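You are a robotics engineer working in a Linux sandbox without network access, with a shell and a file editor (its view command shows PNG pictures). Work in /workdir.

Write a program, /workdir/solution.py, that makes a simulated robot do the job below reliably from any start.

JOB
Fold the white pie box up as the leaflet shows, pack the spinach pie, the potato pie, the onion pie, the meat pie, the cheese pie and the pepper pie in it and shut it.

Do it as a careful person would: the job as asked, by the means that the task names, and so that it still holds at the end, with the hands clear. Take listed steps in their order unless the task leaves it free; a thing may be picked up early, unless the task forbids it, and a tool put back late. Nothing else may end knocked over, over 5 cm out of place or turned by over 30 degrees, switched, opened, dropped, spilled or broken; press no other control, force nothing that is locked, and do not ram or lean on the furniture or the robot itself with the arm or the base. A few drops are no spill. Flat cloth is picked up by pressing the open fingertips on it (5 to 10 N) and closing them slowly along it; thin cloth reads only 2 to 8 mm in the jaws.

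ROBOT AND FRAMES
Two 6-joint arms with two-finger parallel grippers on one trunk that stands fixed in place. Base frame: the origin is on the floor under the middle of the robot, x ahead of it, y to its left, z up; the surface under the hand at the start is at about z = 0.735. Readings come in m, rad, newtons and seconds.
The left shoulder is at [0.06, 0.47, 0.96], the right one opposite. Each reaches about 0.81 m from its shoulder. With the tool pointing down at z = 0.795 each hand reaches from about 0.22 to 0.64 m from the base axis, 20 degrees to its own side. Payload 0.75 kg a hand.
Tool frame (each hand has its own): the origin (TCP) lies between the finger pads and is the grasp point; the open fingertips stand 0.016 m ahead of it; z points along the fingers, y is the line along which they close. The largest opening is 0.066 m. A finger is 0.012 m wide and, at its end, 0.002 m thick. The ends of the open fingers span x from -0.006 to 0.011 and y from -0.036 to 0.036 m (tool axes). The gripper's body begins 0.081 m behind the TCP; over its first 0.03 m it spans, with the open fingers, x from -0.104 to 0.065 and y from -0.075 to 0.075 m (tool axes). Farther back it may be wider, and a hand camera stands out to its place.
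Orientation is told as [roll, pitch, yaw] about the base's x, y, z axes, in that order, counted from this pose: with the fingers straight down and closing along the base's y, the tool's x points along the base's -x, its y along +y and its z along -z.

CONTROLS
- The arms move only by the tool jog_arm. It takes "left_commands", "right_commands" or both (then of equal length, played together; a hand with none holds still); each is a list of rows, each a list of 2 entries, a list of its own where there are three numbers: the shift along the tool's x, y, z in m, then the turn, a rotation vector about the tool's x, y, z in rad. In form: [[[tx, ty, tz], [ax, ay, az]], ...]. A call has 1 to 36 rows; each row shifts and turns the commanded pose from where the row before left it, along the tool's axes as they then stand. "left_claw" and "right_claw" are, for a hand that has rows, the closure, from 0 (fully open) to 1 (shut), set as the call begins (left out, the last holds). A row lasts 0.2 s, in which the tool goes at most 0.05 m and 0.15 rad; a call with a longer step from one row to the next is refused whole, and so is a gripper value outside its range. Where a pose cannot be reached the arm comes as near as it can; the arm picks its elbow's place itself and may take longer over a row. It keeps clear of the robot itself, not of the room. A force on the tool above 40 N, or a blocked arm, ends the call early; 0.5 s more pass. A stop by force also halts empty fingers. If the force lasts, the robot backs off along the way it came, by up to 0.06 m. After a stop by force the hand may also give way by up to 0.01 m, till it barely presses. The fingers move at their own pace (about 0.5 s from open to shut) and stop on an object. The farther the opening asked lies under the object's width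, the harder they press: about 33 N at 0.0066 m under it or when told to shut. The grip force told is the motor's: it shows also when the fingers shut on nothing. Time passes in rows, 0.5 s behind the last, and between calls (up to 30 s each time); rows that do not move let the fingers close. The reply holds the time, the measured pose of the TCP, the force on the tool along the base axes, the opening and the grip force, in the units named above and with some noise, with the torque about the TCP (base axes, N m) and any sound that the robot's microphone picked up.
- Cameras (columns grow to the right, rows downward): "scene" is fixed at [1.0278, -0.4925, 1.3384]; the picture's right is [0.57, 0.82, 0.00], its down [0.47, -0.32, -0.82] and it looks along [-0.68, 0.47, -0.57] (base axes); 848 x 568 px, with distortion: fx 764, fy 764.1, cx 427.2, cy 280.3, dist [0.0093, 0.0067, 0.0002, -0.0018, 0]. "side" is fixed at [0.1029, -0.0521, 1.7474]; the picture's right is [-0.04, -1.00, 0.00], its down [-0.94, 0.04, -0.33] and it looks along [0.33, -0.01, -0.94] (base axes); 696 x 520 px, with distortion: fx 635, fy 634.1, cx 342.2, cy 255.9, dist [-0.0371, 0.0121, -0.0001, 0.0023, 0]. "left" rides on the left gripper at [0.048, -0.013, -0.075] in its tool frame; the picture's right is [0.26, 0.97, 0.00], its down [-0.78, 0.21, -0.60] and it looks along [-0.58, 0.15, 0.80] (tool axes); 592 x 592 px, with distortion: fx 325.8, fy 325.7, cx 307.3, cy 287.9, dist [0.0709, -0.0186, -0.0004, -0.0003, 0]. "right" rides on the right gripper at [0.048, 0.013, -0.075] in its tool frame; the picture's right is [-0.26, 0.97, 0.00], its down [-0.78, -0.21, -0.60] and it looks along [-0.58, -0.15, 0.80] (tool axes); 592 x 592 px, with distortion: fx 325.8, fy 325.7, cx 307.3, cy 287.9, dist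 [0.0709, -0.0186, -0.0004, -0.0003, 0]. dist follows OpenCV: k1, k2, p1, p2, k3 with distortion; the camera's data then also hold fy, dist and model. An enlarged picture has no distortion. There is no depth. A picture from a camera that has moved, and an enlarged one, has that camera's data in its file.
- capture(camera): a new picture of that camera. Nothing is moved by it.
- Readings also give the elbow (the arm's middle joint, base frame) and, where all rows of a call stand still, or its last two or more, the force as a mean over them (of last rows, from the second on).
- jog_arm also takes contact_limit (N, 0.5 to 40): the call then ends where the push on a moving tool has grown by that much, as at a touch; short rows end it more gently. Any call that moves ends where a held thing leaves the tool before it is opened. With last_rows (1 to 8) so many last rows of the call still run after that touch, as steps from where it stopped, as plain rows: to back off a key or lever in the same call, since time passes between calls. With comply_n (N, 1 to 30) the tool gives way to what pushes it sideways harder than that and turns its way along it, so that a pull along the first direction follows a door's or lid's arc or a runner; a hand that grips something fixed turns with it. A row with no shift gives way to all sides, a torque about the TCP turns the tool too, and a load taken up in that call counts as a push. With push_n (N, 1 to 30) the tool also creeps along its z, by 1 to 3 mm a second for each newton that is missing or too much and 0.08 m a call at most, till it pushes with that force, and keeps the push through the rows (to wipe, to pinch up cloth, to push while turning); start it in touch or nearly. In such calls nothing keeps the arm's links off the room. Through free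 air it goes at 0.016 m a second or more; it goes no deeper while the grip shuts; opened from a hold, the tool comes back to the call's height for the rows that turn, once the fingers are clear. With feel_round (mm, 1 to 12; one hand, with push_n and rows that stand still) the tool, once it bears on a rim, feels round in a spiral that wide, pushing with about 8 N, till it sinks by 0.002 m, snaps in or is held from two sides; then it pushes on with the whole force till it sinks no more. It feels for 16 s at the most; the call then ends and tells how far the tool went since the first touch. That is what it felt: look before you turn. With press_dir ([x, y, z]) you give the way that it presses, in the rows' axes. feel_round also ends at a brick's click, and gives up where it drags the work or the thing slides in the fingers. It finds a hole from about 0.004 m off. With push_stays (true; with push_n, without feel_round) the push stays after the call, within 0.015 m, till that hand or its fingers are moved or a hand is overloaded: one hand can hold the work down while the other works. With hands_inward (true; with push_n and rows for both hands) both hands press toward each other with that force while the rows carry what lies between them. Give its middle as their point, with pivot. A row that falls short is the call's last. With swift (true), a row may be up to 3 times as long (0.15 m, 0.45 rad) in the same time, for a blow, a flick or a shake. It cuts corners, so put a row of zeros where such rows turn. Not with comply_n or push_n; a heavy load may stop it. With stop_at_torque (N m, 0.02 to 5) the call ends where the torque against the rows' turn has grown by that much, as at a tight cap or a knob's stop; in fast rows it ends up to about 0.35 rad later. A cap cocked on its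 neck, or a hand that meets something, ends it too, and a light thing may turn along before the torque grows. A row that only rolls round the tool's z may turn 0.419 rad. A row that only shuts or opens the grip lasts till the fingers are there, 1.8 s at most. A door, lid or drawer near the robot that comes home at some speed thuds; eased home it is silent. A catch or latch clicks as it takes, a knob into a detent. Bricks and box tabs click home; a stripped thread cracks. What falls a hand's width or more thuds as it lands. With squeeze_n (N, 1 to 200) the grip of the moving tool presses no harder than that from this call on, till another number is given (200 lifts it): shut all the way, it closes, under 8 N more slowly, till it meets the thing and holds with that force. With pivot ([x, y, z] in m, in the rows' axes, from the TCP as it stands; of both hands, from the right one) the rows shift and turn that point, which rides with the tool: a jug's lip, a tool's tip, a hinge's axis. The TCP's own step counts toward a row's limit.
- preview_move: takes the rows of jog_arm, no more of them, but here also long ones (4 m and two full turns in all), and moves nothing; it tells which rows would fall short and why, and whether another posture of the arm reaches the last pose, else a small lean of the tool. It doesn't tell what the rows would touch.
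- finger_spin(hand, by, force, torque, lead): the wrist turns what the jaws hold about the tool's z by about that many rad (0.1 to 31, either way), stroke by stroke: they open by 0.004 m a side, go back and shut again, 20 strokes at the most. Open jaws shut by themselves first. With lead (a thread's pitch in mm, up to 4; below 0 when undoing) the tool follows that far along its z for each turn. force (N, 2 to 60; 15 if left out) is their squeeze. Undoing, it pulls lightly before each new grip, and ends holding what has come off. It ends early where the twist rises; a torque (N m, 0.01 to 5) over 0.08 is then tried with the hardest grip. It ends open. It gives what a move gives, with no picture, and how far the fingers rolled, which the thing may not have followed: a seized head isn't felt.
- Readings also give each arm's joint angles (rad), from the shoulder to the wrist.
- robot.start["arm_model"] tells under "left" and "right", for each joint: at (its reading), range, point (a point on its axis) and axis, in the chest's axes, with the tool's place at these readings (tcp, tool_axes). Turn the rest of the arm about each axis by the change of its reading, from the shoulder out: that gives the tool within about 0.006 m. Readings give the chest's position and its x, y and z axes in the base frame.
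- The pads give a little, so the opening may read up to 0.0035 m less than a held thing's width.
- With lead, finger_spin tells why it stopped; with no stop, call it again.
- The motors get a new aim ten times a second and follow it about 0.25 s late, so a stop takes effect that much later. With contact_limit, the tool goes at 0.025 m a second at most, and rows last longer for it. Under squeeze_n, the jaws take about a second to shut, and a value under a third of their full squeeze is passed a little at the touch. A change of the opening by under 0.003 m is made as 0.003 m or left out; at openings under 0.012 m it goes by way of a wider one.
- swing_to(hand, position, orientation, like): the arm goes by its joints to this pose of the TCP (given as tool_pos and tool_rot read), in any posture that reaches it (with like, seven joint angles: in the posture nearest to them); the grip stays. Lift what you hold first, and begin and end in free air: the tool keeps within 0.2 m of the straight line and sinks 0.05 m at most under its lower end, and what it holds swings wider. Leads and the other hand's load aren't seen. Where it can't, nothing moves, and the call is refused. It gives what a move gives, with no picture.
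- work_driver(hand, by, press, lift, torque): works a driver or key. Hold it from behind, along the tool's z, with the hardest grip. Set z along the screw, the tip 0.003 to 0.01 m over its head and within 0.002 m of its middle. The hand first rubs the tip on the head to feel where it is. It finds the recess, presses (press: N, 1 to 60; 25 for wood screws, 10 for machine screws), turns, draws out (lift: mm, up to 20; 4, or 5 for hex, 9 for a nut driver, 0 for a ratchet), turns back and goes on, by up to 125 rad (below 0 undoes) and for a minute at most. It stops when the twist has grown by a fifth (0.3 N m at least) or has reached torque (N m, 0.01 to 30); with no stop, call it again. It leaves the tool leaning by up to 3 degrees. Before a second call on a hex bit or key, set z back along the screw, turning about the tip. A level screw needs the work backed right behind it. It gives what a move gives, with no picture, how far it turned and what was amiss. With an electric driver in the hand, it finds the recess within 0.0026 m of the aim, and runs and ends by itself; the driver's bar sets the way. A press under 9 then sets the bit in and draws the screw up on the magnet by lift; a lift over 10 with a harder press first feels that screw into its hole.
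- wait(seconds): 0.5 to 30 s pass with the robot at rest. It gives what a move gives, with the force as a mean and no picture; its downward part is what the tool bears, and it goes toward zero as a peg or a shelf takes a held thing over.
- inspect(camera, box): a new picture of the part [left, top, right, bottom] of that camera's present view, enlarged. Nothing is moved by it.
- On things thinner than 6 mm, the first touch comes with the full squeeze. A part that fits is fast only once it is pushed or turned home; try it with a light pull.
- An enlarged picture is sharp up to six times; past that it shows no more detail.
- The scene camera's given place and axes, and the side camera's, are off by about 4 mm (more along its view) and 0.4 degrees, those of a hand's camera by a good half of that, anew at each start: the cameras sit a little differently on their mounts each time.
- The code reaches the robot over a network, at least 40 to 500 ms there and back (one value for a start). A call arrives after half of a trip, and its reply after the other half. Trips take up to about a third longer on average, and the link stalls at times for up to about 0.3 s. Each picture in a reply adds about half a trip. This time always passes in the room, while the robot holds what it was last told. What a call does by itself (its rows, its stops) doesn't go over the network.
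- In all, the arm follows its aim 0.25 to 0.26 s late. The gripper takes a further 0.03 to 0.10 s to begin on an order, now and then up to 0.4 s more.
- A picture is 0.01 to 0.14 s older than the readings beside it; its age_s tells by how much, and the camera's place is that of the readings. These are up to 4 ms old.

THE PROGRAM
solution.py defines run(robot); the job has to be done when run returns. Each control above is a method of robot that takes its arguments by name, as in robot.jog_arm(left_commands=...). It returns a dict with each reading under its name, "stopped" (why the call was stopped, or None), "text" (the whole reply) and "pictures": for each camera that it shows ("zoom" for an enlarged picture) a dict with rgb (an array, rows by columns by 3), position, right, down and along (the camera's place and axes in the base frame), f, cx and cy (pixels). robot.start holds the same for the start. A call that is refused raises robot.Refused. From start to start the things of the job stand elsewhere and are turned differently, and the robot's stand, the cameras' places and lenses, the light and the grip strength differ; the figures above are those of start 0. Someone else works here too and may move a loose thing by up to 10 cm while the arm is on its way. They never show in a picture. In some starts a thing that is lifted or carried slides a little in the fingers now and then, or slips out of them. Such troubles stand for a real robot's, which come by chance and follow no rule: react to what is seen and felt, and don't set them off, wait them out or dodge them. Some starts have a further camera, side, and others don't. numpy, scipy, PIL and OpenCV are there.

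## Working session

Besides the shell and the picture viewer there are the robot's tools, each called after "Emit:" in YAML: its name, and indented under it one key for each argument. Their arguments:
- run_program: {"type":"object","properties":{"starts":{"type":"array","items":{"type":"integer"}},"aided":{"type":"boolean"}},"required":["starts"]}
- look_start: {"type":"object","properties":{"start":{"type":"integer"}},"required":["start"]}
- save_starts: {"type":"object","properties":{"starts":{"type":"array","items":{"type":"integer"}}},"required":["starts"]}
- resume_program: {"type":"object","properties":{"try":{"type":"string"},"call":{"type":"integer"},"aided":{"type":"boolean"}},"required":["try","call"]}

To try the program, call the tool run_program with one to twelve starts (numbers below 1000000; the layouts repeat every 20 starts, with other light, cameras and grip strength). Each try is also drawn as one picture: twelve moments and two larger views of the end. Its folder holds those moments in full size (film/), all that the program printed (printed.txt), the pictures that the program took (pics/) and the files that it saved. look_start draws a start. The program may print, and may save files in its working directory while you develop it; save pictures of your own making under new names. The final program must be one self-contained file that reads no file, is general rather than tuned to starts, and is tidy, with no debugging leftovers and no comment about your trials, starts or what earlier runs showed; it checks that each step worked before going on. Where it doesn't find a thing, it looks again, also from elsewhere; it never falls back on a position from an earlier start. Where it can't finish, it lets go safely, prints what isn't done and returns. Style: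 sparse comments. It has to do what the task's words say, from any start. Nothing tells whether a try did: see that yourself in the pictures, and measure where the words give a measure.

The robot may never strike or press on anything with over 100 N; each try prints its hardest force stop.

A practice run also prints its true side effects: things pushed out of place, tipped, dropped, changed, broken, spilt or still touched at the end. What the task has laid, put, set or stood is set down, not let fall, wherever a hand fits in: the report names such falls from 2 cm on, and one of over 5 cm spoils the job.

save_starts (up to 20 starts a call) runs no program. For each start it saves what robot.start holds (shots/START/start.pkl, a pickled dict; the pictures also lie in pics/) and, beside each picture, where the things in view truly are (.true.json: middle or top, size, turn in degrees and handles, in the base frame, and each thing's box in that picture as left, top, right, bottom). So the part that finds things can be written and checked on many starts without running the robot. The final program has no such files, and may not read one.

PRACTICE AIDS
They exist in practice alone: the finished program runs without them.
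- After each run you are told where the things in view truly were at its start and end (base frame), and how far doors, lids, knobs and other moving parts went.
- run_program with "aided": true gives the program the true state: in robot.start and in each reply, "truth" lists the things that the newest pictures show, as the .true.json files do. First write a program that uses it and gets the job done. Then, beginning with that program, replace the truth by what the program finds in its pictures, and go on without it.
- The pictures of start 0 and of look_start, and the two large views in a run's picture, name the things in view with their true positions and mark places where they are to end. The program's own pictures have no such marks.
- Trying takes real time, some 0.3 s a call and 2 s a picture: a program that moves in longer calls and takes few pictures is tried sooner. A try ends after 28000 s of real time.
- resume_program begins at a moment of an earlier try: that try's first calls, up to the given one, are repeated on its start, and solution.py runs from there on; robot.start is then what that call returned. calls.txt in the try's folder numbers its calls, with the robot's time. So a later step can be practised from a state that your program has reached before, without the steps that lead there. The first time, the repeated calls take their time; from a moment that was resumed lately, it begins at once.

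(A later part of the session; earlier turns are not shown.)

```bash
cd /workdir && cat src/e_cal.py src/f_job.py src/g_fold.py
```

```text
ERROR_SPREAD = np.array([0.03, 0.03, 0.03, 0.07, 0.07, 0.07] + [0.006] * 3 + [0.008] * 3 + [0.0004] * 3 + [0.004] * 3)


def flat_pose(x, y, yaw):
    return pose([x, y, TABLE + CARD / 2], rotv(EZ * yaw))


def yaw_of(T):
    return np.arctan2(T[1, 0], T[0, 0])


class Survey:
    """Finds the arms' errors, and the blank's place, from the hands' pictures of the flat blank."""

    def __init__(self, arms):
        self.arms = arms
        self.errors = {arm: np.zeros(len(ERROR_SPREAD)) for arm in arms}
        self.places, self.shots = [], []

    def moved(self, box):
        self.places.append(np.array([box[0, 3], box[1, 3], yaw_of(box)]))

    @property
    def box(self):
        return flat_pose(*self.places[-1])

    def add(self, arm, view, guess, reaches):
        """Takes a picture in if the outline fits it; gives the blank's pose in the camera's frame, or None."""
        C, (P, target, n), share = fit_flat(view, inv(arm.camera) @ guess, reaches)
        if share < 0.85 or len(P) < 80:
            return None

        def misfit(x):
            return ((view.pixels(apply(C @ pose(x[:3], rotv(x[3:])), P)) - target) * n).sum(1)
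        J = np.array([misfit(1e-5 * e) - misfit(-1e-5 * e) for e in np.eye(6)]).T / 2e-5
        centre = apply(inv(C), np.zeros(3))
        A = np.block([[np.eye(3), np.cross(np.eye(3), centre).T * -1], [np.zeros((3, 3)), np.eye(3)]])
        cov = np.linalg.inv(J.T @ J + np.eye(6)) + A @ np.diag([0.0005] * 3 + [0.002] * 3) ** 2 @ A.T
        self.shots.append((arm, arm.q.copy(), len(self.places) - 1, C, np.linalg.cholesky(np.linalg.inv(cov)).T))
        return C

    def solve(self):
        size = len(ERROR_SPREAD)

        def unpack(x):
            for i, arm in enumerate(self.arms):
                self.errors[arm] = x[i * size:(i + 1) * size] * ERROR_SPREAD
                arm.set_errors(self.errors[arm])
            return x[2 * size:].reshape(-1, 3)

        def misfit(x):
            places = unpack(x)
            out = [x[:2 * size], (places - self.places).ravel()]
            for arm, q, place, C, weight in self.shots:
                D = inv(arm.true(q) @ arm.mount @ C) @ flat_pose(*places[place])
                out.append(weight @ np.r_[D[:3, 3], logr(D[:3, :3])])
            return np.concatenate(out)
        x = np.r_[np.concatenate([self.errors[arm] / ERROR_SPREAD for arm in self.arms]), np.ravel(self.places)]
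        fit = least_squares(misfit, x, loss='soft_l1', f_scale=2.5, x_scale='jac', max_nfev=15)
        self.places = list(unpack(fit.x))
        return np.sqrt(np.mean(fit.fun[len(x):] ** 2))


FINGER = np.array([0.0031, 0.0, TIP])
PARK = {'left': pose([0.33, 0.36, 0.98], aim(-40, 0)), 'right': pose([0.33, -0.33, 0.98], aim(40, 0))}




def finger_points(opening, length=0.06):
    """Points on the edges of both fingers, in the tool's frame."""
    t = np.arange(0, length, 0.002)
    return np.vstack([np.c_[x, s * y, TIP - t] for s in (-1, 1) for x in (-0.0016 - 0.357 * t, 0.0079 + 0.2 * t)
                      for y in (opening / 2 + 0.096 * t, opening / 2 + 0.002 + 0.44 * t)])


def lowest_point(R, opening):
    """The middle of the fingertips' lowest edge."""
    P = finger_points(opening, 0.001)
    height = P @ R[2]
    return P[height < height.min() + 0.0005].mean(0)


class Job:
    def __init__(self, robot):
        self.rig = Rig(robot)
        self.left, self.right = self.rig.arms
        self.fixed = {name: View(p) for name, p in robot.start['pictures'].items() if name in ('scene', 'side')}
        self.survey = Survey(self.rig.arms)
        self.state, self.held = {}, {}

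    @property
    def box(self):
        return placed(self.state)['floor']

    def lies_at(self, T):
        self.state.update(x=T[0, 3], y=T[1, 3], yaw=np.degrees(yaw_of(T)))

    def calibrate(self):
        rig, survey = self.rig, self.survey
        views = [View(p) for p in rig.robot.start['pictures'].values()]
        self.lies_at(find_blank([(v, v.T) for v in views], TABLE)[0])
        survey.moved(self.box)
        for arm, s, other in ((self.left, 1, self.right), (self.right, -1, self.left)):
            rig.swing({other: PARK[other.name]})
            seen = []
            x0, y0 = min(self.box[0, 3], 0.45), self.box[1, 3] if s > 0 else min(self.box[1, 3] - 0.04, 0.0)
            for x, y, z, heading, lean, roll in ((-0.09, 0.02, 0.95, -15, 5, 0), (-0.06, 0.07, 0.88, -10, 15, 0),
                                                 (-0.02, 0.02, 0.86, -50, 20, -100), (0.03, -0.03, 0.87, -70, 25, -160),
                                                 (0.05, 0.0, 0.86, -70, 30, -30), (-0.02, 0.0, 0.86, -90, 25, 0),
                                                 (-0.06, 0.08, 0.87, -125, 20, 20)):
                rig.swing({arm: pose([x0 + x, y0 + y * s, z], aim(heading * s, lean, roll * s))}, rest=2)
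                view = rig.picture(arm.name)
                seen.append(view)
                if len(seen) == 1:
                    arm.mount = fit_mount(seen, inv(arm.read) @ view.T, arm.opening)
                    guess = find_blank([(view, arm.camera)], TABLE)[0]
                else:
                    guess = survey.box
                if survey.add(arm, view, guess, (30, 20, 12, 8, 5, 4, 3)) is not None:
                    rms = survey.solve()
                    log(arm.name, len(survey.shots), round(rms, 2), survey.places[-1] * [1000, 1000, 57.3])
            arm.mount = fit_mount(seen, arm.mount, arm.opening)
            survey.solve()
            log(arm.name, survey.errors[arm] * 1000)
        self.lies_at(survey.box)

    def tip(self, u, v, z, R, point=FINGER):
        """The tool pose that puts a point of the fingers at (u, v) on the box and z over the table, in mm."""
        R = self.box[:3, :3] @ R
        return pose(apply(self.box, [u / 1000, v / 1000, z / 1000 - CARD / 2]) - R @ point, R)

    def where(self, arm, point=FINGER):
        return (apply(inv(self.box), apply(arm.at, point)) + [0, 0, CARD / 2]) * 1000

    def move(self, *changes, pace=1.0, **options):
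        """Takes the box through the given states; each hand that holds a panel goes with it."""
        paths = {arm: [] for arm in self.held}
        for change in changes:
            start, frames = self.state, placed(self.state)
            now = {arm: inv(frames[panel]) @ (paths[arm][-1] if paths[arm] else arm.goal)
                   for arm, (panel, _) in self.held.items()}

            def hands(s):
                frames = placed(between(start, change, s))
                return {arm: frames[panel] @ blend(now[arm], local, s) for arm, (panel, local) in self.held.items()}
            probes = [hands(s) for s in np.linspace(0, 1, 5)]
            count = max(sum(len(line(a[arm], b[arm], 0.003, 0.022)) for a, b in zip(probes, probes[1:])) for arm in paths)
            count = int(np.ceil(count / 5 / pace))
            for i in range(count):
                for arm, T in hands((i + 1) / count).items():
                    paths[arm].append(T)
            self.state = between(start, change, 1)
        return self.rig.follow(paths, free=False, **options)

    def clasp(self, name, along, radius, skew=0.0, flip=1):
        """A tool pose on a panel: the fingers on both faces, pointing at its crease from radius mm."""
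        R = rotv(EZ * np.radians(skew)) @ np.c_[-flip * EY, flip * EZ, -EX]
        return crease(name, along) @ pose(EX * radius / 1000 - R @ FINGER, R)

    def take(self, arm, name, local, bent=0.0, opening=0.052, standoff=0.055, via=(), look=True):
        """Grips a panel by its faces, which bends it by the given angle."""
        def stops():
            F = placed(self.state)[name]
            end = F @ turn_about(*PANELS[name][1], np.radians(bent)) @ local
            astride = pose(apply(F @ local, FINGER) - apply(end, FINGER)) @ end
            away = F[:3, :3] @ local[:3, 2] * -standoff
            return pose(away) @ astride, pose(away * 0.8) @ astride, astride, end
        rig = self.rig
        for stop in via:
            rig.swing({arm: stop}, rest=0)
        rig.swing({arm: stops()[0]}, claws={arm: 1 - opening / 0.066})
        if look:
            self.look(arm, f'take {name}')
        rig.go(arm, *stops()[1:3], step=0.015)
        rig.go(arm, stops()[3], claw=1, free=False, rest=2)
        log('take', name, arm.opening)
        self.state[name], self.held[arm] = self.state.get(name, 0.0) + bent, (name, local)

    def against(self, name, state, R, along, radius, opening=0.0, level=False, finger=1):
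        """The tool pose in which a fingertip, radius mm from a panel's crease, touches its outer face."""
        F = placed(state)[name]
        spot = apply(F @ crease(name, along), EX * radius / 1000)
        T = pose(spot - R @ (FINGER + finger * EY * opening / 2), R)
        fingers = finger_points(opening)
        fingers = fingers[finger * fingers[:, 1] >= 0] if opening else fingers
        way = F[:3, 2] * [1, 1, not level]
        for _ in range(3):
            P = apply(inv(F) @ T, fingers)
            depth = P[_inside(PANELS[name][2], P[:, :2], 0.001), 2].max(initial=-0.004) + CARD / 2
            T = pose(-way * depth / (way @ way)) @ T
        return T

    def let_go(self, arm, opening=0.03, standoff=0.055):
        del self.held[arm]
        self.rig.grip(arm, 1 - opening / 0.066, rows=2)
        self.rig.go(arm, back(arm.goal, standoff), step=0.018)

    def press(self, spots, force, opening=0.03):
        """Sets fingertips on the flat card, at (u, v, tool axes) for each hand, and presses."""
        rig = self.rig
        at = {arm: self.tip(u, v, 3, self.box[:3, :3].T @ R, lowest_point(R, opening)) for arm, (u, v, R) in spots.items()}
        rig.swing({arm: up(T, 0.075) for arm, T in at.items()}, claws={arm: 1 - opening / 0.066 for arm in at})
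        rig.follow({arm: line(arm.goal, up(T, 0.012), 0.022) + line(up(T, 0.012), T, 0.005) for arm, T in at.items()}, free=False)
        rig.follow({arm: [T] * 2 for arm, T in at.items()}, forces={arm: -EZ * force for arm in at})

    def lift(self, *arms):
        self.rig.follow({arm: line(arm.goal, up(arm.goal, 0.08), 0.022) for arm in arms}, free=False)

    def drag(self, x, y):
        """Slides the flat blank square to a new place under the fingertips of both hands."""
        spots = {self.right: (-40, -130, aim(50, 15)), self.left: (30, 170, aim(-35, 10))}
        self.press(spots, 6)
        local = {arm: apply(inv(self.box), arm.goal[:3, 3]) for arm in spots}
        goal = flat_pose(x, y, 0)
        way = line(self.box, goal, 0.014, 0.045)
        pull = 3 * unit(goal[:3, 3] - self.box[:3, 3] + 1e-9) - 6 * EZ
        self.rig.follow({arm: [pose(apply(B, local[arm]), spots[arm][2]) for B in way] for arm in spots},
                        forces={arm: pull for arm in spots})
        self.lies_at(goal)
        self.lift(*spots)


STATION = dict(x=0.41, y=0.055, yaw=0.0, rise=0.0)
SET = 0.575
FOLD = 146


class Folding(Job):
    def take_lip(self, edge):
        rig, arm = self.rig, self.left
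        self.drag(STATION['x'], edge - 0.322)
        rig.swing({self.right: PARK['right'], arm: self.tip(0, 290, 110, aim(-90, 10))}, claws={arm: 0.4})
        B = flatlook(self, arm)
        if B is not None:
            self.lies_at(B)
        self.take(arm, 'lip', self.clasp('lip', 0, 11, flip=-1), bent=12, opening=0.04,
                  via=[self.tip(0, 390, 90, aim(-90, 65, -90))], look=False)
        self.move(dict(back=5.5, lid=5.5, lip=2))

    def raise_side(self, s):
        arm, name = self.right, ('side', s)
        level, tilted = dict(STATION, roll=0, back=5.5, lid=5.5, lip=2), dict(STATION, back=0, lid=0, lip=0)
        if s > 0:
            self.move(dict(STATION, x=0.43, roll=15), dict(tilted, x=0.425, roll=30), dict(x=0.345, roll=75))
            self.take(arm, name, self.clasp(name, -70, 22, -17, 1), bent=12)
            self.move({**tilted, name: 60, 'x': 0.35, 'roll': 75}); self.move({name: FOLD, 'x': 0.413, 'roll': 40})
            peek(self, 'folded', (50, 0, 0), 0.2)
            self.rig.robot.wait(seconds=4)
            self.move({name: FOLD * SET, 'x': 0.373, 'roll': 62})
            self.let_go(arm)
            self.rig.swing({arm: pose([0.33, -0.2, 0.98], aim(40, 10))})
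            peek(self, 'off', (50, 0, 0), 0.2)
            self.move(dict(x=0.425, roll=30), dict(level, x=0.42))
        else:
            self.move(dict(tilted, x=0.42, roll=-30), dict(x=0.42, roll=-58))
            self.take(arm, name, self.clasp(name, -74, 27, 20, -1), bent=12)
            self.move({**tilted, name: 60, 'x': 0.42, 'roll': -30}); self.move({**level, name: 110, 'x': 0.39}); self.move({name: FOLD - 2, 'x': 0.375})
            peek(self, 'folded', (-50, 0, 0), 0.2)
            self.rig.robot.wait(seconds=4)
            self.move({name: FOLD * SET, **STATION})
            self.let_go(self.left, 0.02, 0.06)
            self.state.update(back=0, lid=0, lip=0)
            self.lift(self.left)
            self.let_go(arm)
            peek(self, 'off', (0, 80, 0), 0.3)

    def push_ear(self, arm, name, R, to=165, radius=30, height=17):
        rig, side = self.rig, ('side', name[1])
        start, wall = self.state.get(name, 0.0), self.state[side]
        path = []
        for angle in np.linspace(start - 18, to, 18):
            give = 4 * max(0, angle - 90) / 75
            state = {**self.state, name: angle, side: wall - give}
            path.append(self.against(name, state, self.box[:3, :3] @ R, name[1] * (91.5 + height), radius, level=True))
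        rig.swing({arm: up(path[0], 0.06)}, claws={arm: 1}, rest=0)
        rig.go(arm, path[0], step=0.02, rest=0)
        rig.follow({arm: path}, free=False)
        peek(self, f'{name}', (60 * name[1], 100 if name[0] == 'heel' else -100, 0), 0.13)
        rig.robot.wait(seconds=4)
        rig.follow({arm: path[:-10:-1] + line(path[-9], up(path[-9], 0.06), 0.02)}, free=False)
        self.state[name] = to * SET
        peek(self, 'off', (60 * name[1], 100 if name[0] == 'heel' else -100, 0), 0.13)

    def square(self, arm, name, R):
        end = self.against(name, {**self.state, name: 97}, self.box[:3, :3] @ R, -70, 22, level=True)
        start = pose(self.box[:3, 0] * name[1] * 0.028) @ end
        self.rig.go(arm, up(start, 0.05), start, step=0.025, rest=0)
        self.rig.go(arm, end, step=0.006, free=False)
        peek(self, 'square', (60 * name[1], -100, 0), 0.13)
        self.rig.go(arm, start, up(start, 0.05), step=0.02, free=False, rest=0)
        self.state[name] = 82

    def fold_ears(self):
        left, right = self.left, self.right
        self.rig.swing({left: self.tip(20, 170, 110, aim(-60, 22))}, rest=0)
        self.press({right: (0, -30, aim(88, 38))}, 8, 0.066)
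        self.push_ear(left, ('heel', 1), aim(-60, 22), radius=33)
        self.push_ear(left, ('heel', -1), aim(-85, 22), radius=33)
        self.lift(right)
        self.look(left, 'heels')
        checkpoint(self, 'c')

    def fold_front_ears(self):
        left, right = self.left, self.right
        self.rig.swing({right: self.tip(0, -150, 110, aim(60, 20))})
        self.press({left: (0, 35, aim(-90, 35))}, 8, 0.066)
        self.push_ear(right, ('ear', 1), aim(70, 28), 142, radius=37)
        self.square(right, ('side', 1), aim(70, 28))
        self.push_ear(right, ('ear', -1), aim(85, 20), 142, radius=35)
        self.lift(left)
        self.look(right, 'ears')

    def raise_front(self):
        left, right, wall = self.left, self.right, ('side', -1)
        self.rig.swing({right: self.tip(-55, -200, 120, aim(95, 30, 90))}, rest=0)
        self.take(left, wall, self.clasp(wall, 52, 18, -28, 1), bent=82 - self.state[wall], opening=0.04)
        self.move({**STATION, 'y': 0.08, 'roll': -25, wall: 88})
        peek(self, 'tilted', (-50, -100, 0), 0.2)
        self.take(right, 'inner', self.clasp('inner', -50, 17, 5, 1), bent=35, opening=0.04, standoff=0.045)
        peek(self, 'taken', (-50, -100, 0), 0.2)
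        self.move({**STATION, 'roll': 0, wall: 91, 'front': 50, 'inner': 5}, {'front': 88, 'inner': 0})
        peek(self, 'up', (-50, -100, 0), 0.2)
        self.rig.robot.wait(seconds=3)
        self.move({'front': 55})
        self.let_go(right, 0.03, 0.04)
        peek(self, 'off', (-50, -100, 0), 0.2)


    def roll_front(self):
        rig, arm, left = self.rig, self.right, self.left

        def push(front, bend, lean, radius):
            state = {**self.state, 'front': front, 'top': bend * 0.75, 'inner': bend * 0.25}
            return self.against('inner', state, self.box[:3, :3] @ aim(90, lean, 90), -45, radius, 0.04)

        def astride(v, z, aside=18):
            return self.tip(-48, v, z, aim(0, aside, 0))
        rig.follow({left: [left.goal] * 2}, forces={left: -8 * EZ})
        start = pose(self.box[:3, :3] @ [0, -0.012, 0]) @ push(self.state['front'] - 4, 0, 40, 21)
        rig.go(arm, pose([0, -0.02, 0.05]) @ start, start, claw=1 - 40 / 66)
        path = [push(f, 0, 40 - 5 * s, 21 + 2 * s) for f, s in np.linspace((self.state['front'], 0), (90, 1), 7)]
        path += [push(90, b, 35 - b / 3, 23 + b / 60) for b in (15, 30, 45, 60)]
        rig.follow({arm: path + line(path[-1], astride(-85, 50, 3), 0.006, 0.08)}, free=False)
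        peek(self, 'over', (-30, -100, 0), 0.15)
        rig.go(arm, astride(-86, 9), step=0.006, free=False)
        peek(self, 'down', (-30, -100, 0), 0.15); log(self.where(arm))
        rig.go(arm, astride(-93.1, 9), step=0.003, claw=1, squeeze_n=40, free=False, rest=4)
        peek(self, f'pinch {arm.opening}', (-30, -100, 0), 0.15)
        rig.grip(arm, 1 - 13 / 66, rows=1)
        rig.grip(arm, 1, squeeze_n=12, rows=7)
        peek(self, f'light {arm.opening}', (-30, -100, 0), 0.15)
        self.state.update(front=90, top=68, inner=112)

    def click_tabs(self):
        rig, left, right = self.rig, self.left, self.right
        self.let_go(left, 0.025, 0.04)
        rig.swing({left: self.tip(45, 40, 60, aim(-90, 25))}, claws={left: 0})
        self.look(left, 'pinched')
        R = aim(-90, 69, -90)
        end = lowest_point(R, 0)
        rig.go(left, self.tip(40, 10, 110, aim(-90, 50), end), claw=1)
        rig.swing({left: self.tip(40, -30, 100, R, end)})
        ridge = self.tip(40, -98, 48, R, end)
        rig.go(left, up(ridge, 0.03), up(ridge, 0.012), step=0.01)
        rig.settle(left, up(ridge, 0.008))
        rig.go(left, up(ridge, -0.004), step=0.003, free=False)
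        for force in (8, 15, 21, 27, 33):
            rig.follow({left: [left.goal], right: [right.goal]}, forces={left: -force * EZ, right: -12 * EZ}, rest=3)
            heard = 'click' in rig.reply['text']
            peek(self, f'push {force} {right.opening} {rig.reply["right_grip_force"]} {self.where(right)} {self.where(left, end)}', (40, -95, 30), 0.08)
            if heard:
                break
        self.state.update(top=80, inner=100)
        rig.go(left, up(ridge, 0.03), self.tip(40, -30, 110, R, end), free=False)
        rig.go(right, pose([0, -0.055, 0.001]) @ right.goal, step=0.015, free=False)
        self.state['y'] -= 0.055
        rig.grip(right, 0.6, squeeze_n=200)
        rig.go(right, back(right.goal, 0.05))
        peek(self, 'off', (40, -95, 30), 0.08)
```

```bash
cd /workdir && cat src/h_lid.py src/x_dev.py src/x_exp.py; cat go.sh lg.sh build.sh
```

```text
WALL = ('side', -1)
LID_UP = dict(pitch=-16, back=-2, lid=-1)


class Closing(Folding):
    def bend_flaps(self):
        rig, left, right = self.rig, self.left, self.right
        rig.swing({left: self.tip(0, 250, 220, aim(-90, 30))}, claws={left: 0.3})
        self.take(right, WALL, self.clasp(WALL, 55, 18, 25, -1), opening=0.04)
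        self.move({**STATION, **LID_UP, 'y': 0.0, 'x': 0.44})
        peek(self, 'pitched', (0, 100, 0), 0.3)
        for name, x, along, radius, skew, flip in ((('wing', -1), 0.44, 288, 19, -68, -1), (('wing', 1), 0.39, 288, 19, 68, 1),
                                                   ('lip', 0.40, 0, 17, 0, -1)):
            self.move({'x': x})
            self.take(left, name, self.clasp(name, along, radius, skew, flip), bent=5, opening=0.045, standoff=0.06)
            self.move({name: 108}, pace=1.5)
            rig.robot.wait(seconds=2)
            self.move({name: 63}, pace=1.5)
            self.let_go(left, 0.02, 0.06)
            self.state[name] = 57
            peek(self, 'off', (0, 100, 0), 0.3)
        rig.swing({left: self.tip(0, 250, 120, aim(-90, 30))}, claws={left: 0.3})
        self.move({'pitch': 0, 'y': -0.01, 'x': 0.39, 'back': 0, 'lid': 0, 'rise': 0})
        self.let_go(right, 0.03, 0.04)

    def crease_flap(self, name, along, skew, flip):
        """One finger stands on the lid while the other closes over the flap and lays it flat."""
        rig, arm = self.rig, self.left

        def stand(opening, tilt):
            anchor = min(42, 57.5 - 35 * np.cos(np.radians(self.state[name])))
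            R = (placed({**self.state, name: 90 + tilt})[name] @ self.clasp(name, along, 20, skew, flip))[:3, :3]
            spot = apply(placed(self.state)['lid'] @ crease(name, along), [-anchor / 1000, 0, CARD / 2])
            return pose(spot - R @ lowest_point(R, opening / 1000), R)
        rig.swing({arm: up(stand(66, 15), 0.06)}, claws={arm: 0})
        self.look(arm, 'flap')
        rig.go(arm, up(stand(66, 15), 0.04), up(stand(66, 15), 0.008), step=0.012)
        rig.go(arm, stand(66, 15), step=0.004, free=False)
        inward = -(placed(self.state)['lid'] @ crease(name, along))[:3, 0]
        rig.go(arm, arm.goal, force=-16 * EZ, rest=2)
        for opening, tilt in ((55, 22), (45, 30), (35, 35), (25, 33), (16, 24), (16, 8)):
            rig.go(arm, stand(opening, tilt), step=0.008, claw=1 - opening / 66, force=2 * inward - 17 * EZ)
        peek(self, 'flat', (0, 100, 0), 0.3)
        rig.robot.wait(seconds=4)
        rig.go(arm, arm.goal, force=-5 * EZ)
        rig.go(arm, up(stand(50, 10), 0.01), up(stand(50, 10), 0.06), claw=1 - 50 / 66, free=False)
        self.state[name] = 97

    def crease_flaps(self):
        self.take(self.right, WALL, self.clasp(WALL, -35, 18, 25, -1), opening=0.04)
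        for name, along, skew, flip in ((('wing', -1), 240, -15, 1), (('wing', 1), 235, -18, -1), ('lip', 0, 0, 1)):
            self.rig.swing({self.left: self.tip(0, 260, 110, aim(-90, 8))}, rest=0)
            self.crease_flap(name, along, skew, flip)

    def behind(self, state, radius, lean):
        return self.against('lid', state, rotv(EZ * np.radians(state['yaw'])) @ aim(-90, lean), 0, radius, 0.04, finger=0)

    def push_lid(self, start, *stops, count=6, **options):
        """The left fingertips push the lid from behind; a stop is a change of state, their radius and their lean."""
        paths = {self.left: [], **{arm: [] for arm in self.held}}
        for change, *end in stops:
            for s in np.linspace(0, 1, count + 1)[1:]:
                state = between(self.state, change, s)
                paths[self.left].append(self.behind(state, *(np.array(start) * (1 - s) + s * np.array(end))))
                for arm, (panel, local) in self.held.items():
                    paths[arm].append(placed(state)[panel] @ local)
            self.state, start = state, end
        self.rig.follow(paths, free=False, **options)

    def raise_lid(self):
        rig, left, right = self.rig, self.left, self.right
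        rig.swing({left: self.tip(0, 400, 170, aim(-90, 45))}, claws={left: 0.4})
        self.move({**STATION, **LID_UP, 'y': 0.0})
        under = up(self.behind(self.state, 160, 80), -0.015)
        rig.swing({left: pose(EY * 0.06) @ under})
        rig.go(left, under)
        self.push_lid((160, 80), (dict(pitch=0, back=32, lid=8), 155, 85))
        self.push_lid((155, 85), (dict(back=72, lid=10), 110, 80), (dict(back=92, lid=10), 60, 70), forces={right: -5 * EZ})
        peek(self, 'up', (0, 100, 50), 0.25)
        rig.robot.wait(seconds=4)
        self.push_lid((60, 70), (dict(back=72, lid=8), 80, 80), (dict(back=45, lid=4), 100, 85), count=4)
        rig.go(left, pose(EY * 0.1) @ left.goal)
        self.let_go(right, 0.04, 0.06)
        self.state.update(back=52, lid=5)
        peek(self, 'off', (0, 100, 50), 0.25)

    def shut(self):
        rig, left, right = self.rig, self.left, self.right
        stop = self.against('front', self.state, self.box[:3, :3] @ aim(90, 40), 0, 16, 0.066, level=True, finger=0)
        away = pose(-0.015 * self.box[:3, 1]) @ stop
        rig.swing({right: up(away, 0.07)}, claws={right: 0})
        rig.go(right, away, stop, step=0.012)
        rig.go(left, self.behind({**self.state, 'back': self.state['back'] - 8}, 100, 85))
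        self.state['back'] -= 8
        self.push_lid((100, 85), (dict(back=90, lid=12), 90, 70))
        peek(self, 'up', (0, 0, 50), 0.2)
        start = (90, 70)
        for lid, radius, lean in ((40, 90, 50), (55, 90, 42), (75, 100, 32), (85, 110, 27), (92, 110, 25)):
            self.push_lid(start, (dict(lid=lid), radius, lean), count=4)
            start = (radius, lean)
            peek(self, f'lid {lid}', (0, 0, 50), 0.2)
        rig.go(left, left.goal, force=-8 * EZ, rest=4)
        peek(self, 'pressed', (0, 0, 50), 0.2)
        checkpoint(self, 'shut')
        rig.robot.wait(seconds=4)
        rig.go(left, up(left.goal, 0.02), up(back(left.goal, 0.1), 0.06), step=0.01, free=False)
        peek(self, 'off', (0, 0, 50), 0.2)


import pickle, base64, json, time
from PIL import Image
LOG = open('log.txt', 'w')
np.set_printoptions(suppress=True, precision=1, linewidth=200)


def log(*a):
    print(*a, file=LOG, flush=True)


class Counted:
    def __init__(self, robot, n=0):
        self.robot, self.n, self.start, self.Refused, self.truth = robot, n, robot.start, robot.Refused, {}

    def __getattr__(self, name):
        def call(**kw):
            r = getattr(self.robot, name)(**kw)
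            self.n += 1
            for t in r.get('truth') or []:
                self.truth[t['name'].replace('white pie box', '').strip()] = dict(t, n=self.n)
            heard = [l for l in r['text'].splitlines() if any(w in l.lower() for w in ('sound', 'hear', 'click', 'thud', 'crack'))]
            if heard:
                log('#', self.n, heard)
            return r
        return call


def checkpoint(job, name):
    robot, job.rig.robot = job.rig.robot, None
    reply, job.rig.reply = job.rig.reply, None
    for v in job.fixed.values():
        v.rgb = None
    pickle.dump((robot.n, flatten(job)), open(f'ck_{name}.pkl', 'wb'))
    job.rig.robot, job.rig.reply = robot, reply
    log('CHECKPOINT', name, robot.n)


def flatten(job):
    import io

    class P(pickle.Pickler):
        def persistent_id(self, o):
            return o.__name__ if isinstance(o, type) and globals().get(o.__name__) is o and o.__name__ in OWN else None
    f = io.BytesIO()
    P(f, 2).dump(job)
    return f.getvalue()


OWN = ('Job', 'Folding', 'Closing', 'Packing', 'Rig', 'Arm', 'Chain', 'View', 'Survey', 'Tracker')


def restore(robot, text):
    import io

    class U(pickle.Unpickler):
        def persistent_load(self, name):
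            return globals()[name]
    n, blob = pickle.loads(base64.b64decode(text))
    job = U(io.BytesIO(blob)).load()
    job.rig.robot = Counted(robot, n); job.rig.reply = robot.start or {'right_grip_force': 0, 'left_grip_force': 0}
    if not hasattr(job, 'state'):
        B = job.__dict__['box']; job.state = dict(x=B[0, 3], y=B[1, 3], yaw=np.degrees(yaw_of(B))); job.held = {}
    for a in job.rig.arms:
        if a.lag.shape[1] == 2:
            old, a.lag, a.lag_cov = a.lag, LAG.copy(), np.array([np.diag(s) ** 2 for s in LAG_SPREAD])
            a.lag[:, 0] = old[:, 0]
            a.touch = TIP * EZ
    return job


def peek(job, tag, centre=(0, 0, 0), span=0.2, cam='side'):
    """Enlarged picture round a point of the box, and the true angles."""
    r = job.rig.robot
    v = job.fixed[cam]
    Q = apply(inv(v.T), apply(job.box, np.array(centre) / 1000))
    c, w = v.pixels(Q), v.f[0] * span / Q[2]
    box = [int(max(0, c[0] - w)), int(max(0, c[1] - w * .75)), int(min(v.size[0], c[0] + w)), int(min(v.size[1], c[1] + w * .75))]
    im = r.inspect(camera=cam, box=box)['pictures']['zoom']['rgb'].copy()
    now = {k: t['now'] for k, t in r.truth.items() if 'now' in t and t['n'] == r.n and abs(t['now']) > 0.4}
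    b = r.truth.get('', {})
    cv2.putText(im, f'{r.n} {tag}', (5, 22), 0, 0.7, (0, 255, 0), 2)
    Image.fromarray(im).save(f'peek_{r.n:04d}.jpg', quality=88)
    if b:
        log('@', r.n, tag, short({k: v for k, v in truestate(job).items() if isinstance(k, str) and k in 'x y yaw' or any(NAMES.get(n) == k and t['n'] == r.n for n, t in r.truth.items())}), 'z', round(b['centre'][2] * 1000 - job.box[2, 3] * 1000), 'tilt', b['tilt'])


TRACE = []
_take = Rig.take


def _traced(self, reply):
    _take(self, reply)
    for a in self.arms:
        TRACE.append((self.robot.n if hasattr(self.robot, 'n') else 0, a.name, a.q_cmd.copy(), a.q.copy(), a.chain.jac(a.q)[1],
                      np.r_[reply.get(a.name + '_mean force', reply[a.name + '_ft_force']), reply[a.name + '_wrist_torque']]))


Rig.take = _traced


def run(robot):
    try:
        experiment(robot)
    except Exception:
        import traceback
        log(traceback.format_exc())
        print('EXC')
    pickle.dump(TRACE, open('trace.pkl', 'wb'))


def handpeek(job, arm, tag, centre, span=0.03):
    if not hasattr(job, 'lens'):
        job.lens = {}
    if arm.name not in job.lens:
        job.lens[arm.name] = View(job.rig.robot.capture(camera=arm.name)['pictures'][arm.name])
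    v = job.lens[arm.name]
    v.T, v.rgb = arm.camera, None
    job.fixed[arm.name] = v
    peek(job, tag, centre, span, arm.name)
    del job.fixed[arm.name]




def wforce(arm, K=np.eye(4)):
    T, J = arm.chain.jac(arm.q)
    tau = STIFFNESS * (arm.q_cmd - arm.q - (arm.lag * arm.lag_terms(J)).sum(1))
    r = T[:3, :3] @ arm.touch
    A = J.T @ np.vstack([np.eye(3), np.cross(r, np.eye(3)).T])
    W = np.array([1 / .4, 1 / 4., 1 / 1.5, 1 / .05, 1 / .15, 1 / .05])
    return K[:3, :3].T @ np.linalg.lstsq(A * W[:, None], tau * W, rcond=None)[0]


def wtorque(arm, K=np.eye(4)):
    """Moment that the wrist gives about its centre."""
    T, J = arm.chain.jac(arm.q)
    tau = STIFFNESS * (arm.q_cmd - arm.q - (arm.lag * arm.lag_terms(J)).sum(1))
    return (K[:3, :3].T @ np.linalg.solve(J[3:, 3:].T, tau[3:]) * 100).round()


NAMES = {'front wall': 'front', 'wall top': 'top', 'inner wall': 'inner', 'back wall': 'back', 'lid': 'lid', 'lid flap': 'lip'}
for _s, _n in ((-1, 'left'), (1, 'right')):
    NAMES.update({_n + ' side': ('side', _s), _n + ' front ear': ('ear', _s), _n + ' back ear': ('heel', _s), _n + ' lid wing': ('wing', _s)})


def short(state):
    return ' '.join(f"{k if isinstance(k, str) else k[0] + '-+'[k[1] > 0]}={v * (1000 if k in ('x', 'y') else 1):.{1 if k in ('x', 'y', 'yaw') else 0}f}" for k, v in state.items() if abs(v) > 1.5 or k in ('x', 'y', 'yaw'))


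def truestate(job):
    r = job.rig.robot
    t = r.truth['']
    state = {NAMES[k]: v['now'] for k, v in r.truth.items() if k in NAMES}
    state.update(x=t['centre'][0], y=t['centre'][1], yaw=t['yaw'])
    axes = [np.array(v['axis']) for k, v in r.truth.items() if v['n'] == r.n and k in ('front wall', 'wall top', 'inner wall', 'back wall', 'lid', 'lid flap')]
    if axes:
        a = axes[0] * np.sign(axes[0][0])
        if t['tilt'] < 5:
            state['yaw'] = (np.degrees(np.arctan2(a[1], a[0])) + t['yaw']) / 2
    return state


def truebox(job):
    job.state = {**job.state, 'roll': 0, 'pitch': 0, **truestate(job)}


def snap(job, arm, tag=''):
    """Hand picture kept with its true camera pose and the true state, for work on the vision."""
    v = job.rig.picture(arm.name)
    r = job.rig.robot
    now = {k: t['now'] for k, t in r.truth.items() if 'now' in t}
    pickle.dump(dict(rgb=v.rgb, f=v.f, c=v.c, dist=v.dist, camera=arm.camera, at=arm.at, opening=arm.opening, box=job.box, state=dict(job.state), now=now,
                     truth=r.truth.get(''), arm=arm.name, tag=tag), open(f'snap_{r.n:04d}.pkl', 'wb'))
    return v




def flatlook(job, arm, reaches=(20, 12, 8, 5, 4, 3)):
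    v = snap(job, arm, 'flat')
    C, (P, _, _), share = fit_flat(v, inv(arm.camera) @ job.box, reaches)
    B = arm.camera @ C
    log('look', arm.name, B[:3, 3] * 1000, np.degrees(logr(B[:3, :3])), round(share, 2), len(P))
    return B


def _look(job, arm, tag=''):
    snap(job, arm, tag)
    r = job.rig.robot
    if '' not in r.truth:
        return
    t = r.truth['']
    new = truestate(job)
    if t['tilt'] > 5:
        key = 'roll' if abs(job.state.get('roll', 0)) > abs(job.state.get('pitch', 0)) else 'pitch'
        new[key] = t['tilt'] * np.sign(job.state[key])
    job.state = {**job.state, **new, 'rise': 0}
    job.state['rise'] = max(0, t['centre'][2] - job.box[2, 3] - 0.001)
    log('look', r.n, tag, short(job.state), round(job.state['rise'] * 1000))


Job.look = _look


def experiment(robot):
    job = self = restore(robot, STATE); job.__class__ = Closing; rig = job.rig
    right, left = self.right, self.left
    self.roll_front()
    self.click_tabs()
    checkpoint(job, 'g')
    self.bend_flaps()
    self.crease_flaps()
    self.look(left, 'flaps')
    checkpoint(job, 'i')
    self.raise_lid()
    self.look(right, 'raised')
    checkpoint(job, 'j')
    self.shut()
#!/bin/bash
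cd /workdir; ./build.sh "$@"; python3 dry.py 2>&1 | grep -E "^tight|^#|line .* in [a-z_]+$|Trouble:|dry ok|Error" | grep -v "dry.py" | tail -${N:-25}
#!/bin/bash
# lg.sh 'regex of keys to drop' slice
cd /workdir; grep -v '^    \|^  File' $(ls -d runs/* | tail -1)/log.txt | sed -E "s/($1)=[0-9-]+ ?//g" | cut -c1-170 | tail -n ${N:-70}; python3 show.py - "${2:-:}" $3
#!/bin/bash
# build.sh [checkpoint.pkl]
cd /workdir; cat src/[a-w]_*.py src/x_dev.py > solution.py
if [ -n "$1" ]; then echo "STATE='$(base64 -w0 $1)'" >> solution.py; python3 -c "import pickle;print('call',pickle.load(open('$1','rb'))[0])"; fi
cat ${2:-src/x_exp.py} >> solution.py; python3 -m py_compile solution.py
```

```bash
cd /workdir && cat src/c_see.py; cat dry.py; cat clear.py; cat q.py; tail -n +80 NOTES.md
```

```text
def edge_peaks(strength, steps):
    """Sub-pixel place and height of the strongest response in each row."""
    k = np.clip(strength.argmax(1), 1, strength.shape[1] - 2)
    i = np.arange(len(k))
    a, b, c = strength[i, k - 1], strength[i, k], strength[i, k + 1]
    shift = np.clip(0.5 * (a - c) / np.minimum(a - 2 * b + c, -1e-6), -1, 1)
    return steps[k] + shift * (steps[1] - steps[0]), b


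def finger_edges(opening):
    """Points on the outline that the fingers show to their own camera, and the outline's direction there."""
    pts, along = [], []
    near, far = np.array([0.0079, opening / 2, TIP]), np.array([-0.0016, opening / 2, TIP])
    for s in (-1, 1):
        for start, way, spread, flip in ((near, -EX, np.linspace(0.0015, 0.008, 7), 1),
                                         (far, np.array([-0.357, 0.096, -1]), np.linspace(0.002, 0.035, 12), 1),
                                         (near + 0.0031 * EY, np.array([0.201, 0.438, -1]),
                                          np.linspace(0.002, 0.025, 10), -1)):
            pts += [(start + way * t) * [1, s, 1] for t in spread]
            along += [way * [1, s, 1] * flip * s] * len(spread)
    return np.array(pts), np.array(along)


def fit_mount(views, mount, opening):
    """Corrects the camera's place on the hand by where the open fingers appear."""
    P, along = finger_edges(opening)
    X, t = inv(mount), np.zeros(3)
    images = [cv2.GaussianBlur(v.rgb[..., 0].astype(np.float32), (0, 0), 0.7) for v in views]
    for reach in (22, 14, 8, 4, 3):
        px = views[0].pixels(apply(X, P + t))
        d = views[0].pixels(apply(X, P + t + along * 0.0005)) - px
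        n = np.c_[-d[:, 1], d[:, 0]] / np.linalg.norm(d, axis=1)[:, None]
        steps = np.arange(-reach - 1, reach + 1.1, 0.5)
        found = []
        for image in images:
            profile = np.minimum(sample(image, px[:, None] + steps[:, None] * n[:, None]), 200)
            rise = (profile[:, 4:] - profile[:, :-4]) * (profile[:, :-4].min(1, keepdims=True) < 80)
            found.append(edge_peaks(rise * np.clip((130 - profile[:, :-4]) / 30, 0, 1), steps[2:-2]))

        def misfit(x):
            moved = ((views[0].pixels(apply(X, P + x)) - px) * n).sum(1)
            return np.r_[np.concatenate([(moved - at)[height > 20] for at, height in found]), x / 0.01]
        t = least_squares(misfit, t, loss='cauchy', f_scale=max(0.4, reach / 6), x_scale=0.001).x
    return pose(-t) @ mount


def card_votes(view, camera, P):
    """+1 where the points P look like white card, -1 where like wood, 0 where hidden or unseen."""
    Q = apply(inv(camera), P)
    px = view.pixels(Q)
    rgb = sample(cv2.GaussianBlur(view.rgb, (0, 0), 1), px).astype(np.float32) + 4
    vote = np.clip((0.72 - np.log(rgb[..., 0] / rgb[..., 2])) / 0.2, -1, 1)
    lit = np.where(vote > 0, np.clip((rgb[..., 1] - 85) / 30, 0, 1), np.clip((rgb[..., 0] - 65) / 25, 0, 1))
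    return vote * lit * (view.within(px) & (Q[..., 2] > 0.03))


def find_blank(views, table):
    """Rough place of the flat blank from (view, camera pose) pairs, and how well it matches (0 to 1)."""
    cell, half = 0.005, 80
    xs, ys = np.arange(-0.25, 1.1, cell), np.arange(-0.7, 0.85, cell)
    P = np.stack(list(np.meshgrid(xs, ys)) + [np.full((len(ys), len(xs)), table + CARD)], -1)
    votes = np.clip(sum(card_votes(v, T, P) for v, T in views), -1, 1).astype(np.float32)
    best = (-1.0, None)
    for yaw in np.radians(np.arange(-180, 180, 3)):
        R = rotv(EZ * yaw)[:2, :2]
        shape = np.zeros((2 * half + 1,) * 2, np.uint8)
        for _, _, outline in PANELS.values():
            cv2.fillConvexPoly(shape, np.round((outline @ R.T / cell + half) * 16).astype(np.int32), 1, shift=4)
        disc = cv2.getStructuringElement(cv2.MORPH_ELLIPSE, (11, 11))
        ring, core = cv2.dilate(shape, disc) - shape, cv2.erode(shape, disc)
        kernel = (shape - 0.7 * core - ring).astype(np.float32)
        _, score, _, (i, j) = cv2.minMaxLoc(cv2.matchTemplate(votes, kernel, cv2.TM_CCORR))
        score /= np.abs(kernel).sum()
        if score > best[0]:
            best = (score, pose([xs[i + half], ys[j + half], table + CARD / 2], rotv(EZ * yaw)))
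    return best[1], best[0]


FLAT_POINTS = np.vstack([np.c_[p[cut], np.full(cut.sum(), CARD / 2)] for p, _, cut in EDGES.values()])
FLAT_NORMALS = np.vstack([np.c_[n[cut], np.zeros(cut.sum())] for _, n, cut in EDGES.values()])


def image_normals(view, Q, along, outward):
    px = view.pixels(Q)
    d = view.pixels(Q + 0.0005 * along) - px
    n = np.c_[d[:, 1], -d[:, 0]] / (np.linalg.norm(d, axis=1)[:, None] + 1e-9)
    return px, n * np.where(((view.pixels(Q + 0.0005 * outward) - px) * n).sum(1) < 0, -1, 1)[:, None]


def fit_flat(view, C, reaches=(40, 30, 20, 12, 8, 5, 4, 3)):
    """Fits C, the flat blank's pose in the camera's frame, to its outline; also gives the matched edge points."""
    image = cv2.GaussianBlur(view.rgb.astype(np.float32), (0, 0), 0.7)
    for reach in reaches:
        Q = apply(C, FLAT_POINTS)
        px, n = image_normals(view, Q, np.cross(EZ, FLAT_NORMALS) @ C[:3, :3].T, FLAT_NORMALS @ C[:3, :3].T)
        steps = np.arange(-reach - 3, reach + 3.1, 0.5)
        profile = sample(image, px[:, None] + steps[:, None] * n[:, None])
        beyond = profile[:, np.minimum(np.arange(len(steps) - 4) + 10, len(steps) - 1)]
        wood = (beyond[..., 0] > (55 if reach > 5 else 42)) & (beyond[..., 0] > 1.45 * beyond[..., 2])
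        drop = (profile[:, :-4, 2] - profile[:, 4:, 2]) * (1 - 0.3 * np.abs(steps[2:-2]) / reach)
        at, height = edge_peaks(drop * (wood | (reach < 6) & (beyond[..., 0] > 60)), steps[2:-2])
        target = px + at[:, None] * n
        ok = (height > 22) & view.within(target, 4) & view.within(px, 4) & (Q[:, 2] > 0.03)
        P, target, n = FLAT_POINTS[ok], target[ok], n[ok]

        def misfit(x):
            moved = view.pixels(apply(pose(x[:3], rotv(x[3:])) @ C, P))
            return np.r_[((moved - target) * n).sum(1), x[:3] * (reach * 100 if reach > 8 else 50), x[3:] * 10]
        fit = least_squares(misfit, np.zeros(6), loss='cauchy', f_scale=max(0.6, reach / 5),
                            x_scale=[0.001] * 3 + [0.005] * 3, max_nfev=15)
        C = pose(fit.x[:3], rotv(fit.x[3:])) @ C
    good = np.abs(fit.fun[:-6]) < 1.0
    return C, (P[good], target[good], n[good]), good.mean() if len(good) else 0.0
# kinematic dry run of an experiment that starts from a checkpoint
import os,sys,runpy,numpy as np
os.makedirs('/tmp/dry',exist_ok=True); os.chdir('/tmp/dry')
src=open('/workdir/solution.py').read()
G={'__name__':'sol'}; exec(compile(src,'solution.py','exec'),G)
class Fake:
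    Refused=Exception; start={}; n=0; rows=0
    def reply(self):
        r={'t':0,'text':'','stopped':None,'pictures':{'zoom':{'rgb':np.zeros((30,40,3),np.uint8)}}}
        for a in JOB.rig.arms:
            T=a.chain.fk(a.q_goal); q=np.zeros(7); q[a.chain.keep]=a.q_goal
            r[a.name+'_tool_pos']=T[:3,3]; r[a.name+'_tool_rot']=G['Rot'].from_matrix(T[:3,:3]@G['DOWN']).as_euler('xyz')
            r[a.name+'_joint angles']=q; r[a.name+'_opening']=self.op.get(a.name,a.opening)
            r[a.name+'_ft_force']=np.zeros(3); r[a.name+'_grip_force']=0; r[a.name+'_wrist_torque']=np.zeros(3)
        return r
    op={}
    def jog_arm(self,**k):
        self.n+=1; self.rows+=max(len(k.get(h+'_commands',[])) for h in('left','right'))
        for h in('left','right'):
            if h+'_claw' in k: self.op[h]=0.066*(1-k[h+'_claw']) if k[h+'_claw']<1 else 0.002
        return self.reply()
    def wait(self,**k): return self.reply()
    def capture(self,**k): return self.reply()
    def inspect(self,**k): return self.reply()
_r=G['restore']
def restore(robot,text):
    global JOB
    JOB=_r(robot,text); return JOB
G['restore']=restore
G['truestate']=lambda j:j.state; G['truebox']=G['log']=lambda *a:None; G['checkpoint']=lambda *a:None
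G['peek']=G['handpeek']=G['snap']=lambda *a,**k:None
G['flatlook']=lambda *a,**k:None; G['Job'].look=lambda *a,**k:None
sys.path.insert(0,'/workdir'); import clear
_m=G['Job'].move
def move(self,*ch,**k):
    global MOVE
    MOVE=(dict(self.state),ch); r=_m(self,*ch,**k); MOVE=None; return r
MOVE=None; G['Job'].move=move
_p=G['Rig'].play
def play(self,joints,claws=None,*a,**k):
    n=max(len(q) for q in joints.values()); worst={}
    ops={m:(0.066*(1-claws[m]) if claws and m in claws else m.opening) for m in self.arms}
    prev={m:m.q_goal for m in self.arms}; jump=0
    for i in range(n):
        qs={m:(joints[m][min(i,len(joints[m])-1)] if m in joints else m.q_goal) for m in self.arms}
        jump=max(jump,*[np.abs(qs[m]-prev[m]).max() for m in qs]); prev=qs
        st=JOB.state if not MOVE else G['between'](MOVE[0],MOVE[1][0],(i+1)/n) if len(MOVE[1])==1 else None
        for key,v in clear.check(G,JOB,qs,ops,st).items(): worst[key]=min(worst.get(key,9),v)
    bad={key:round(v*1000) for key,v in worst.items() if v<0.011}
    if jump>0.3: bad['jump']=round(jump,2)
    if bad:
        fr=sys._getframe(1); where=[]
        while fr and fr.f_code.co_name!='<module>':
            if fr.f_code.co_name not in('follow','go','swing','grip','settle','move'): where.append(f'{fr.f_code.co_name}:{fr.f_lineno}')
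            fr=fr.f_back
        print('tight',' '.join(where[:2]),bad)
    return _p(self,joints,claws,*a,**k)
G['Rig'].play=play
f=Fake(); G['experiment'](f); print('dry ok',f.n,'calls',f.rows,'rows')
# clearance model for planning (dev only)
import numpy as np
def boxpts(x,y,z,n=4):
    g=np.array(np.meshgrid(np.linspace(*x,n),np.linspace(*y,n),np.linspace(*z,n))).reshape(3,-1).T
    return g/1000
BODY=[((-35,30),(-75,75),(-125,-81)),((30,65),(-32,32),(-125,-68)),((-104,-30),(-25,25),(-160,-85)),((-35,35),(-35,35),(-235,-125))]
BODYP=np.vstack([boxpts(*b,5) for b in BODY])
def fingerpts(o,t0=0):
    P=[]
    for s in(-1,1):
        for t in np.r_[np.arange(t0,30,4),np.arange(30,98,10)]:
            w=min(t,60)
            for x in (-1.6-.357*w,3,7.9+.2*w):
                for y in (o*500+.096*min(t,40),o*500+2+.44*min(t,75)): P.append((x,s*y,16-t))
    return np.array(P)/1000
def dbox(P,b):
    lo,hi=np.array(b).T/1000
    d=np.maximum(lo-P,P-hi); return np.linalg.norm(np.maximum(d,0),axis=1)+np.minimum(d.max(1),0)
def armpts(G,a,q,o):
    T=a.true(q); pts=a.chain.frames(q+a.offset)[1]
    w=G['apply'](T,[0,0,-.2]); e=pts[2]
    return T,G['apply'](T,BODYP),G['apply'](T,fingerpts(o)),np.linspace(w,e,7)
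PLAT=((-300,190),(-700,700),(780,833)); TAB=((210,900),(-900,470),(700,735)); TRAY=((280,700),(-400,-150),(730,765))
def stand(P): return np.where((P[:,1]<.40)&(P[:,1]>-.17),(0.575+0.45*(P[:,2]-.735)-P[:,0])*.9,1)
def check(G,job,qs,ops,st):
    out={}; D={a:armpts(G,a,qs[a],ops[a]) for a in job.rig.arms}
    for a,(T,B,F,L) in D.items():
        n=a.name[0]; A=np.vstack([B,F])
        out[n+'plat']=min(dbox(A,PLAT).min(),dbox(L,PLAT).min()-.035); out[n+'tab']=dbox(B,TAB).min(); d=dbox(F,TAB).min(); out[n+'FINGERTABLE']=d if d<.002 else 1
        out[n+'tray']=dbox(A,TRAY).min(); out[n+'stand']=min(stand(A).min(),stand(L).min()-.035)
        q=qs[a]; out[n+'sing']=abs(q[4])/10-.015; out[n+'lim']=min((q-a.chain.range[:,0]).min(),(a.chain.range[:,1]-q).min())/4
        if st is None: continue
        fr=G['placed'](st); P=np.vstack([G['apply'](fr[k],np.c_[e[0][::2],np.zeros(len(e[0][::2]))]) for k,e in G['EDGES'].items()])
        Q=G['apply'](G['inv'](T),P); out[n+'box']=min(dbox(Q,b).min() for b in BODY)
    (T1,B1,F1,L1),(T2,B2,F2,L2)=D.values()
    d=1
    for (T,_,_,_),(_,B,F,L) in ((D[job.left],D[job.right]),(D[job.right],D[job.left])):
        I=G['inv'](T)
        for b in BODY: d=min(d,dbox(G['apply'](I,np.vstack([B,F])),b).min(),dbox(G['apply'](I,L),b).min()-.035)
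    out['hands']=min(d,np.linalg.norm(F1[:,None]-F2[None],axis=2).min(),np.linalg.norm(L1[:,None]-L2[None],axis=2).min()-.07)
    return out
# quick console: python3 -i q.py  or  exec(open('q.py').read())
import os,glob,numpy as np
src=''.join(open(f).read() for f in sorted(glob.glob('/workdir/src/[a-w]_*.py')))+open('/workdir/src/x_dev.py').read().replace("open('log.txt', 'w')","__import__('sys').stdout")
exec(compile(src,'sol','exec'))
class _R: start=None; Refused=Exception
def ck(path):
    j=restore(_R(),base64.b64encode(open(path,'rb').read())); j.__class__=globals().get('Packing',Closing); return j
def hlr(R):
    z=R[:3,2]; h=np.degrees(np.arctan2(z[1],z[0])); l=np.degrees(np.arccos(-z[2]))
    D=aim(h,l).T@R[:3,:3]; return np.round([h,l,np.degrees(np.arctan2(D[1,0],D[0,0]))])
```

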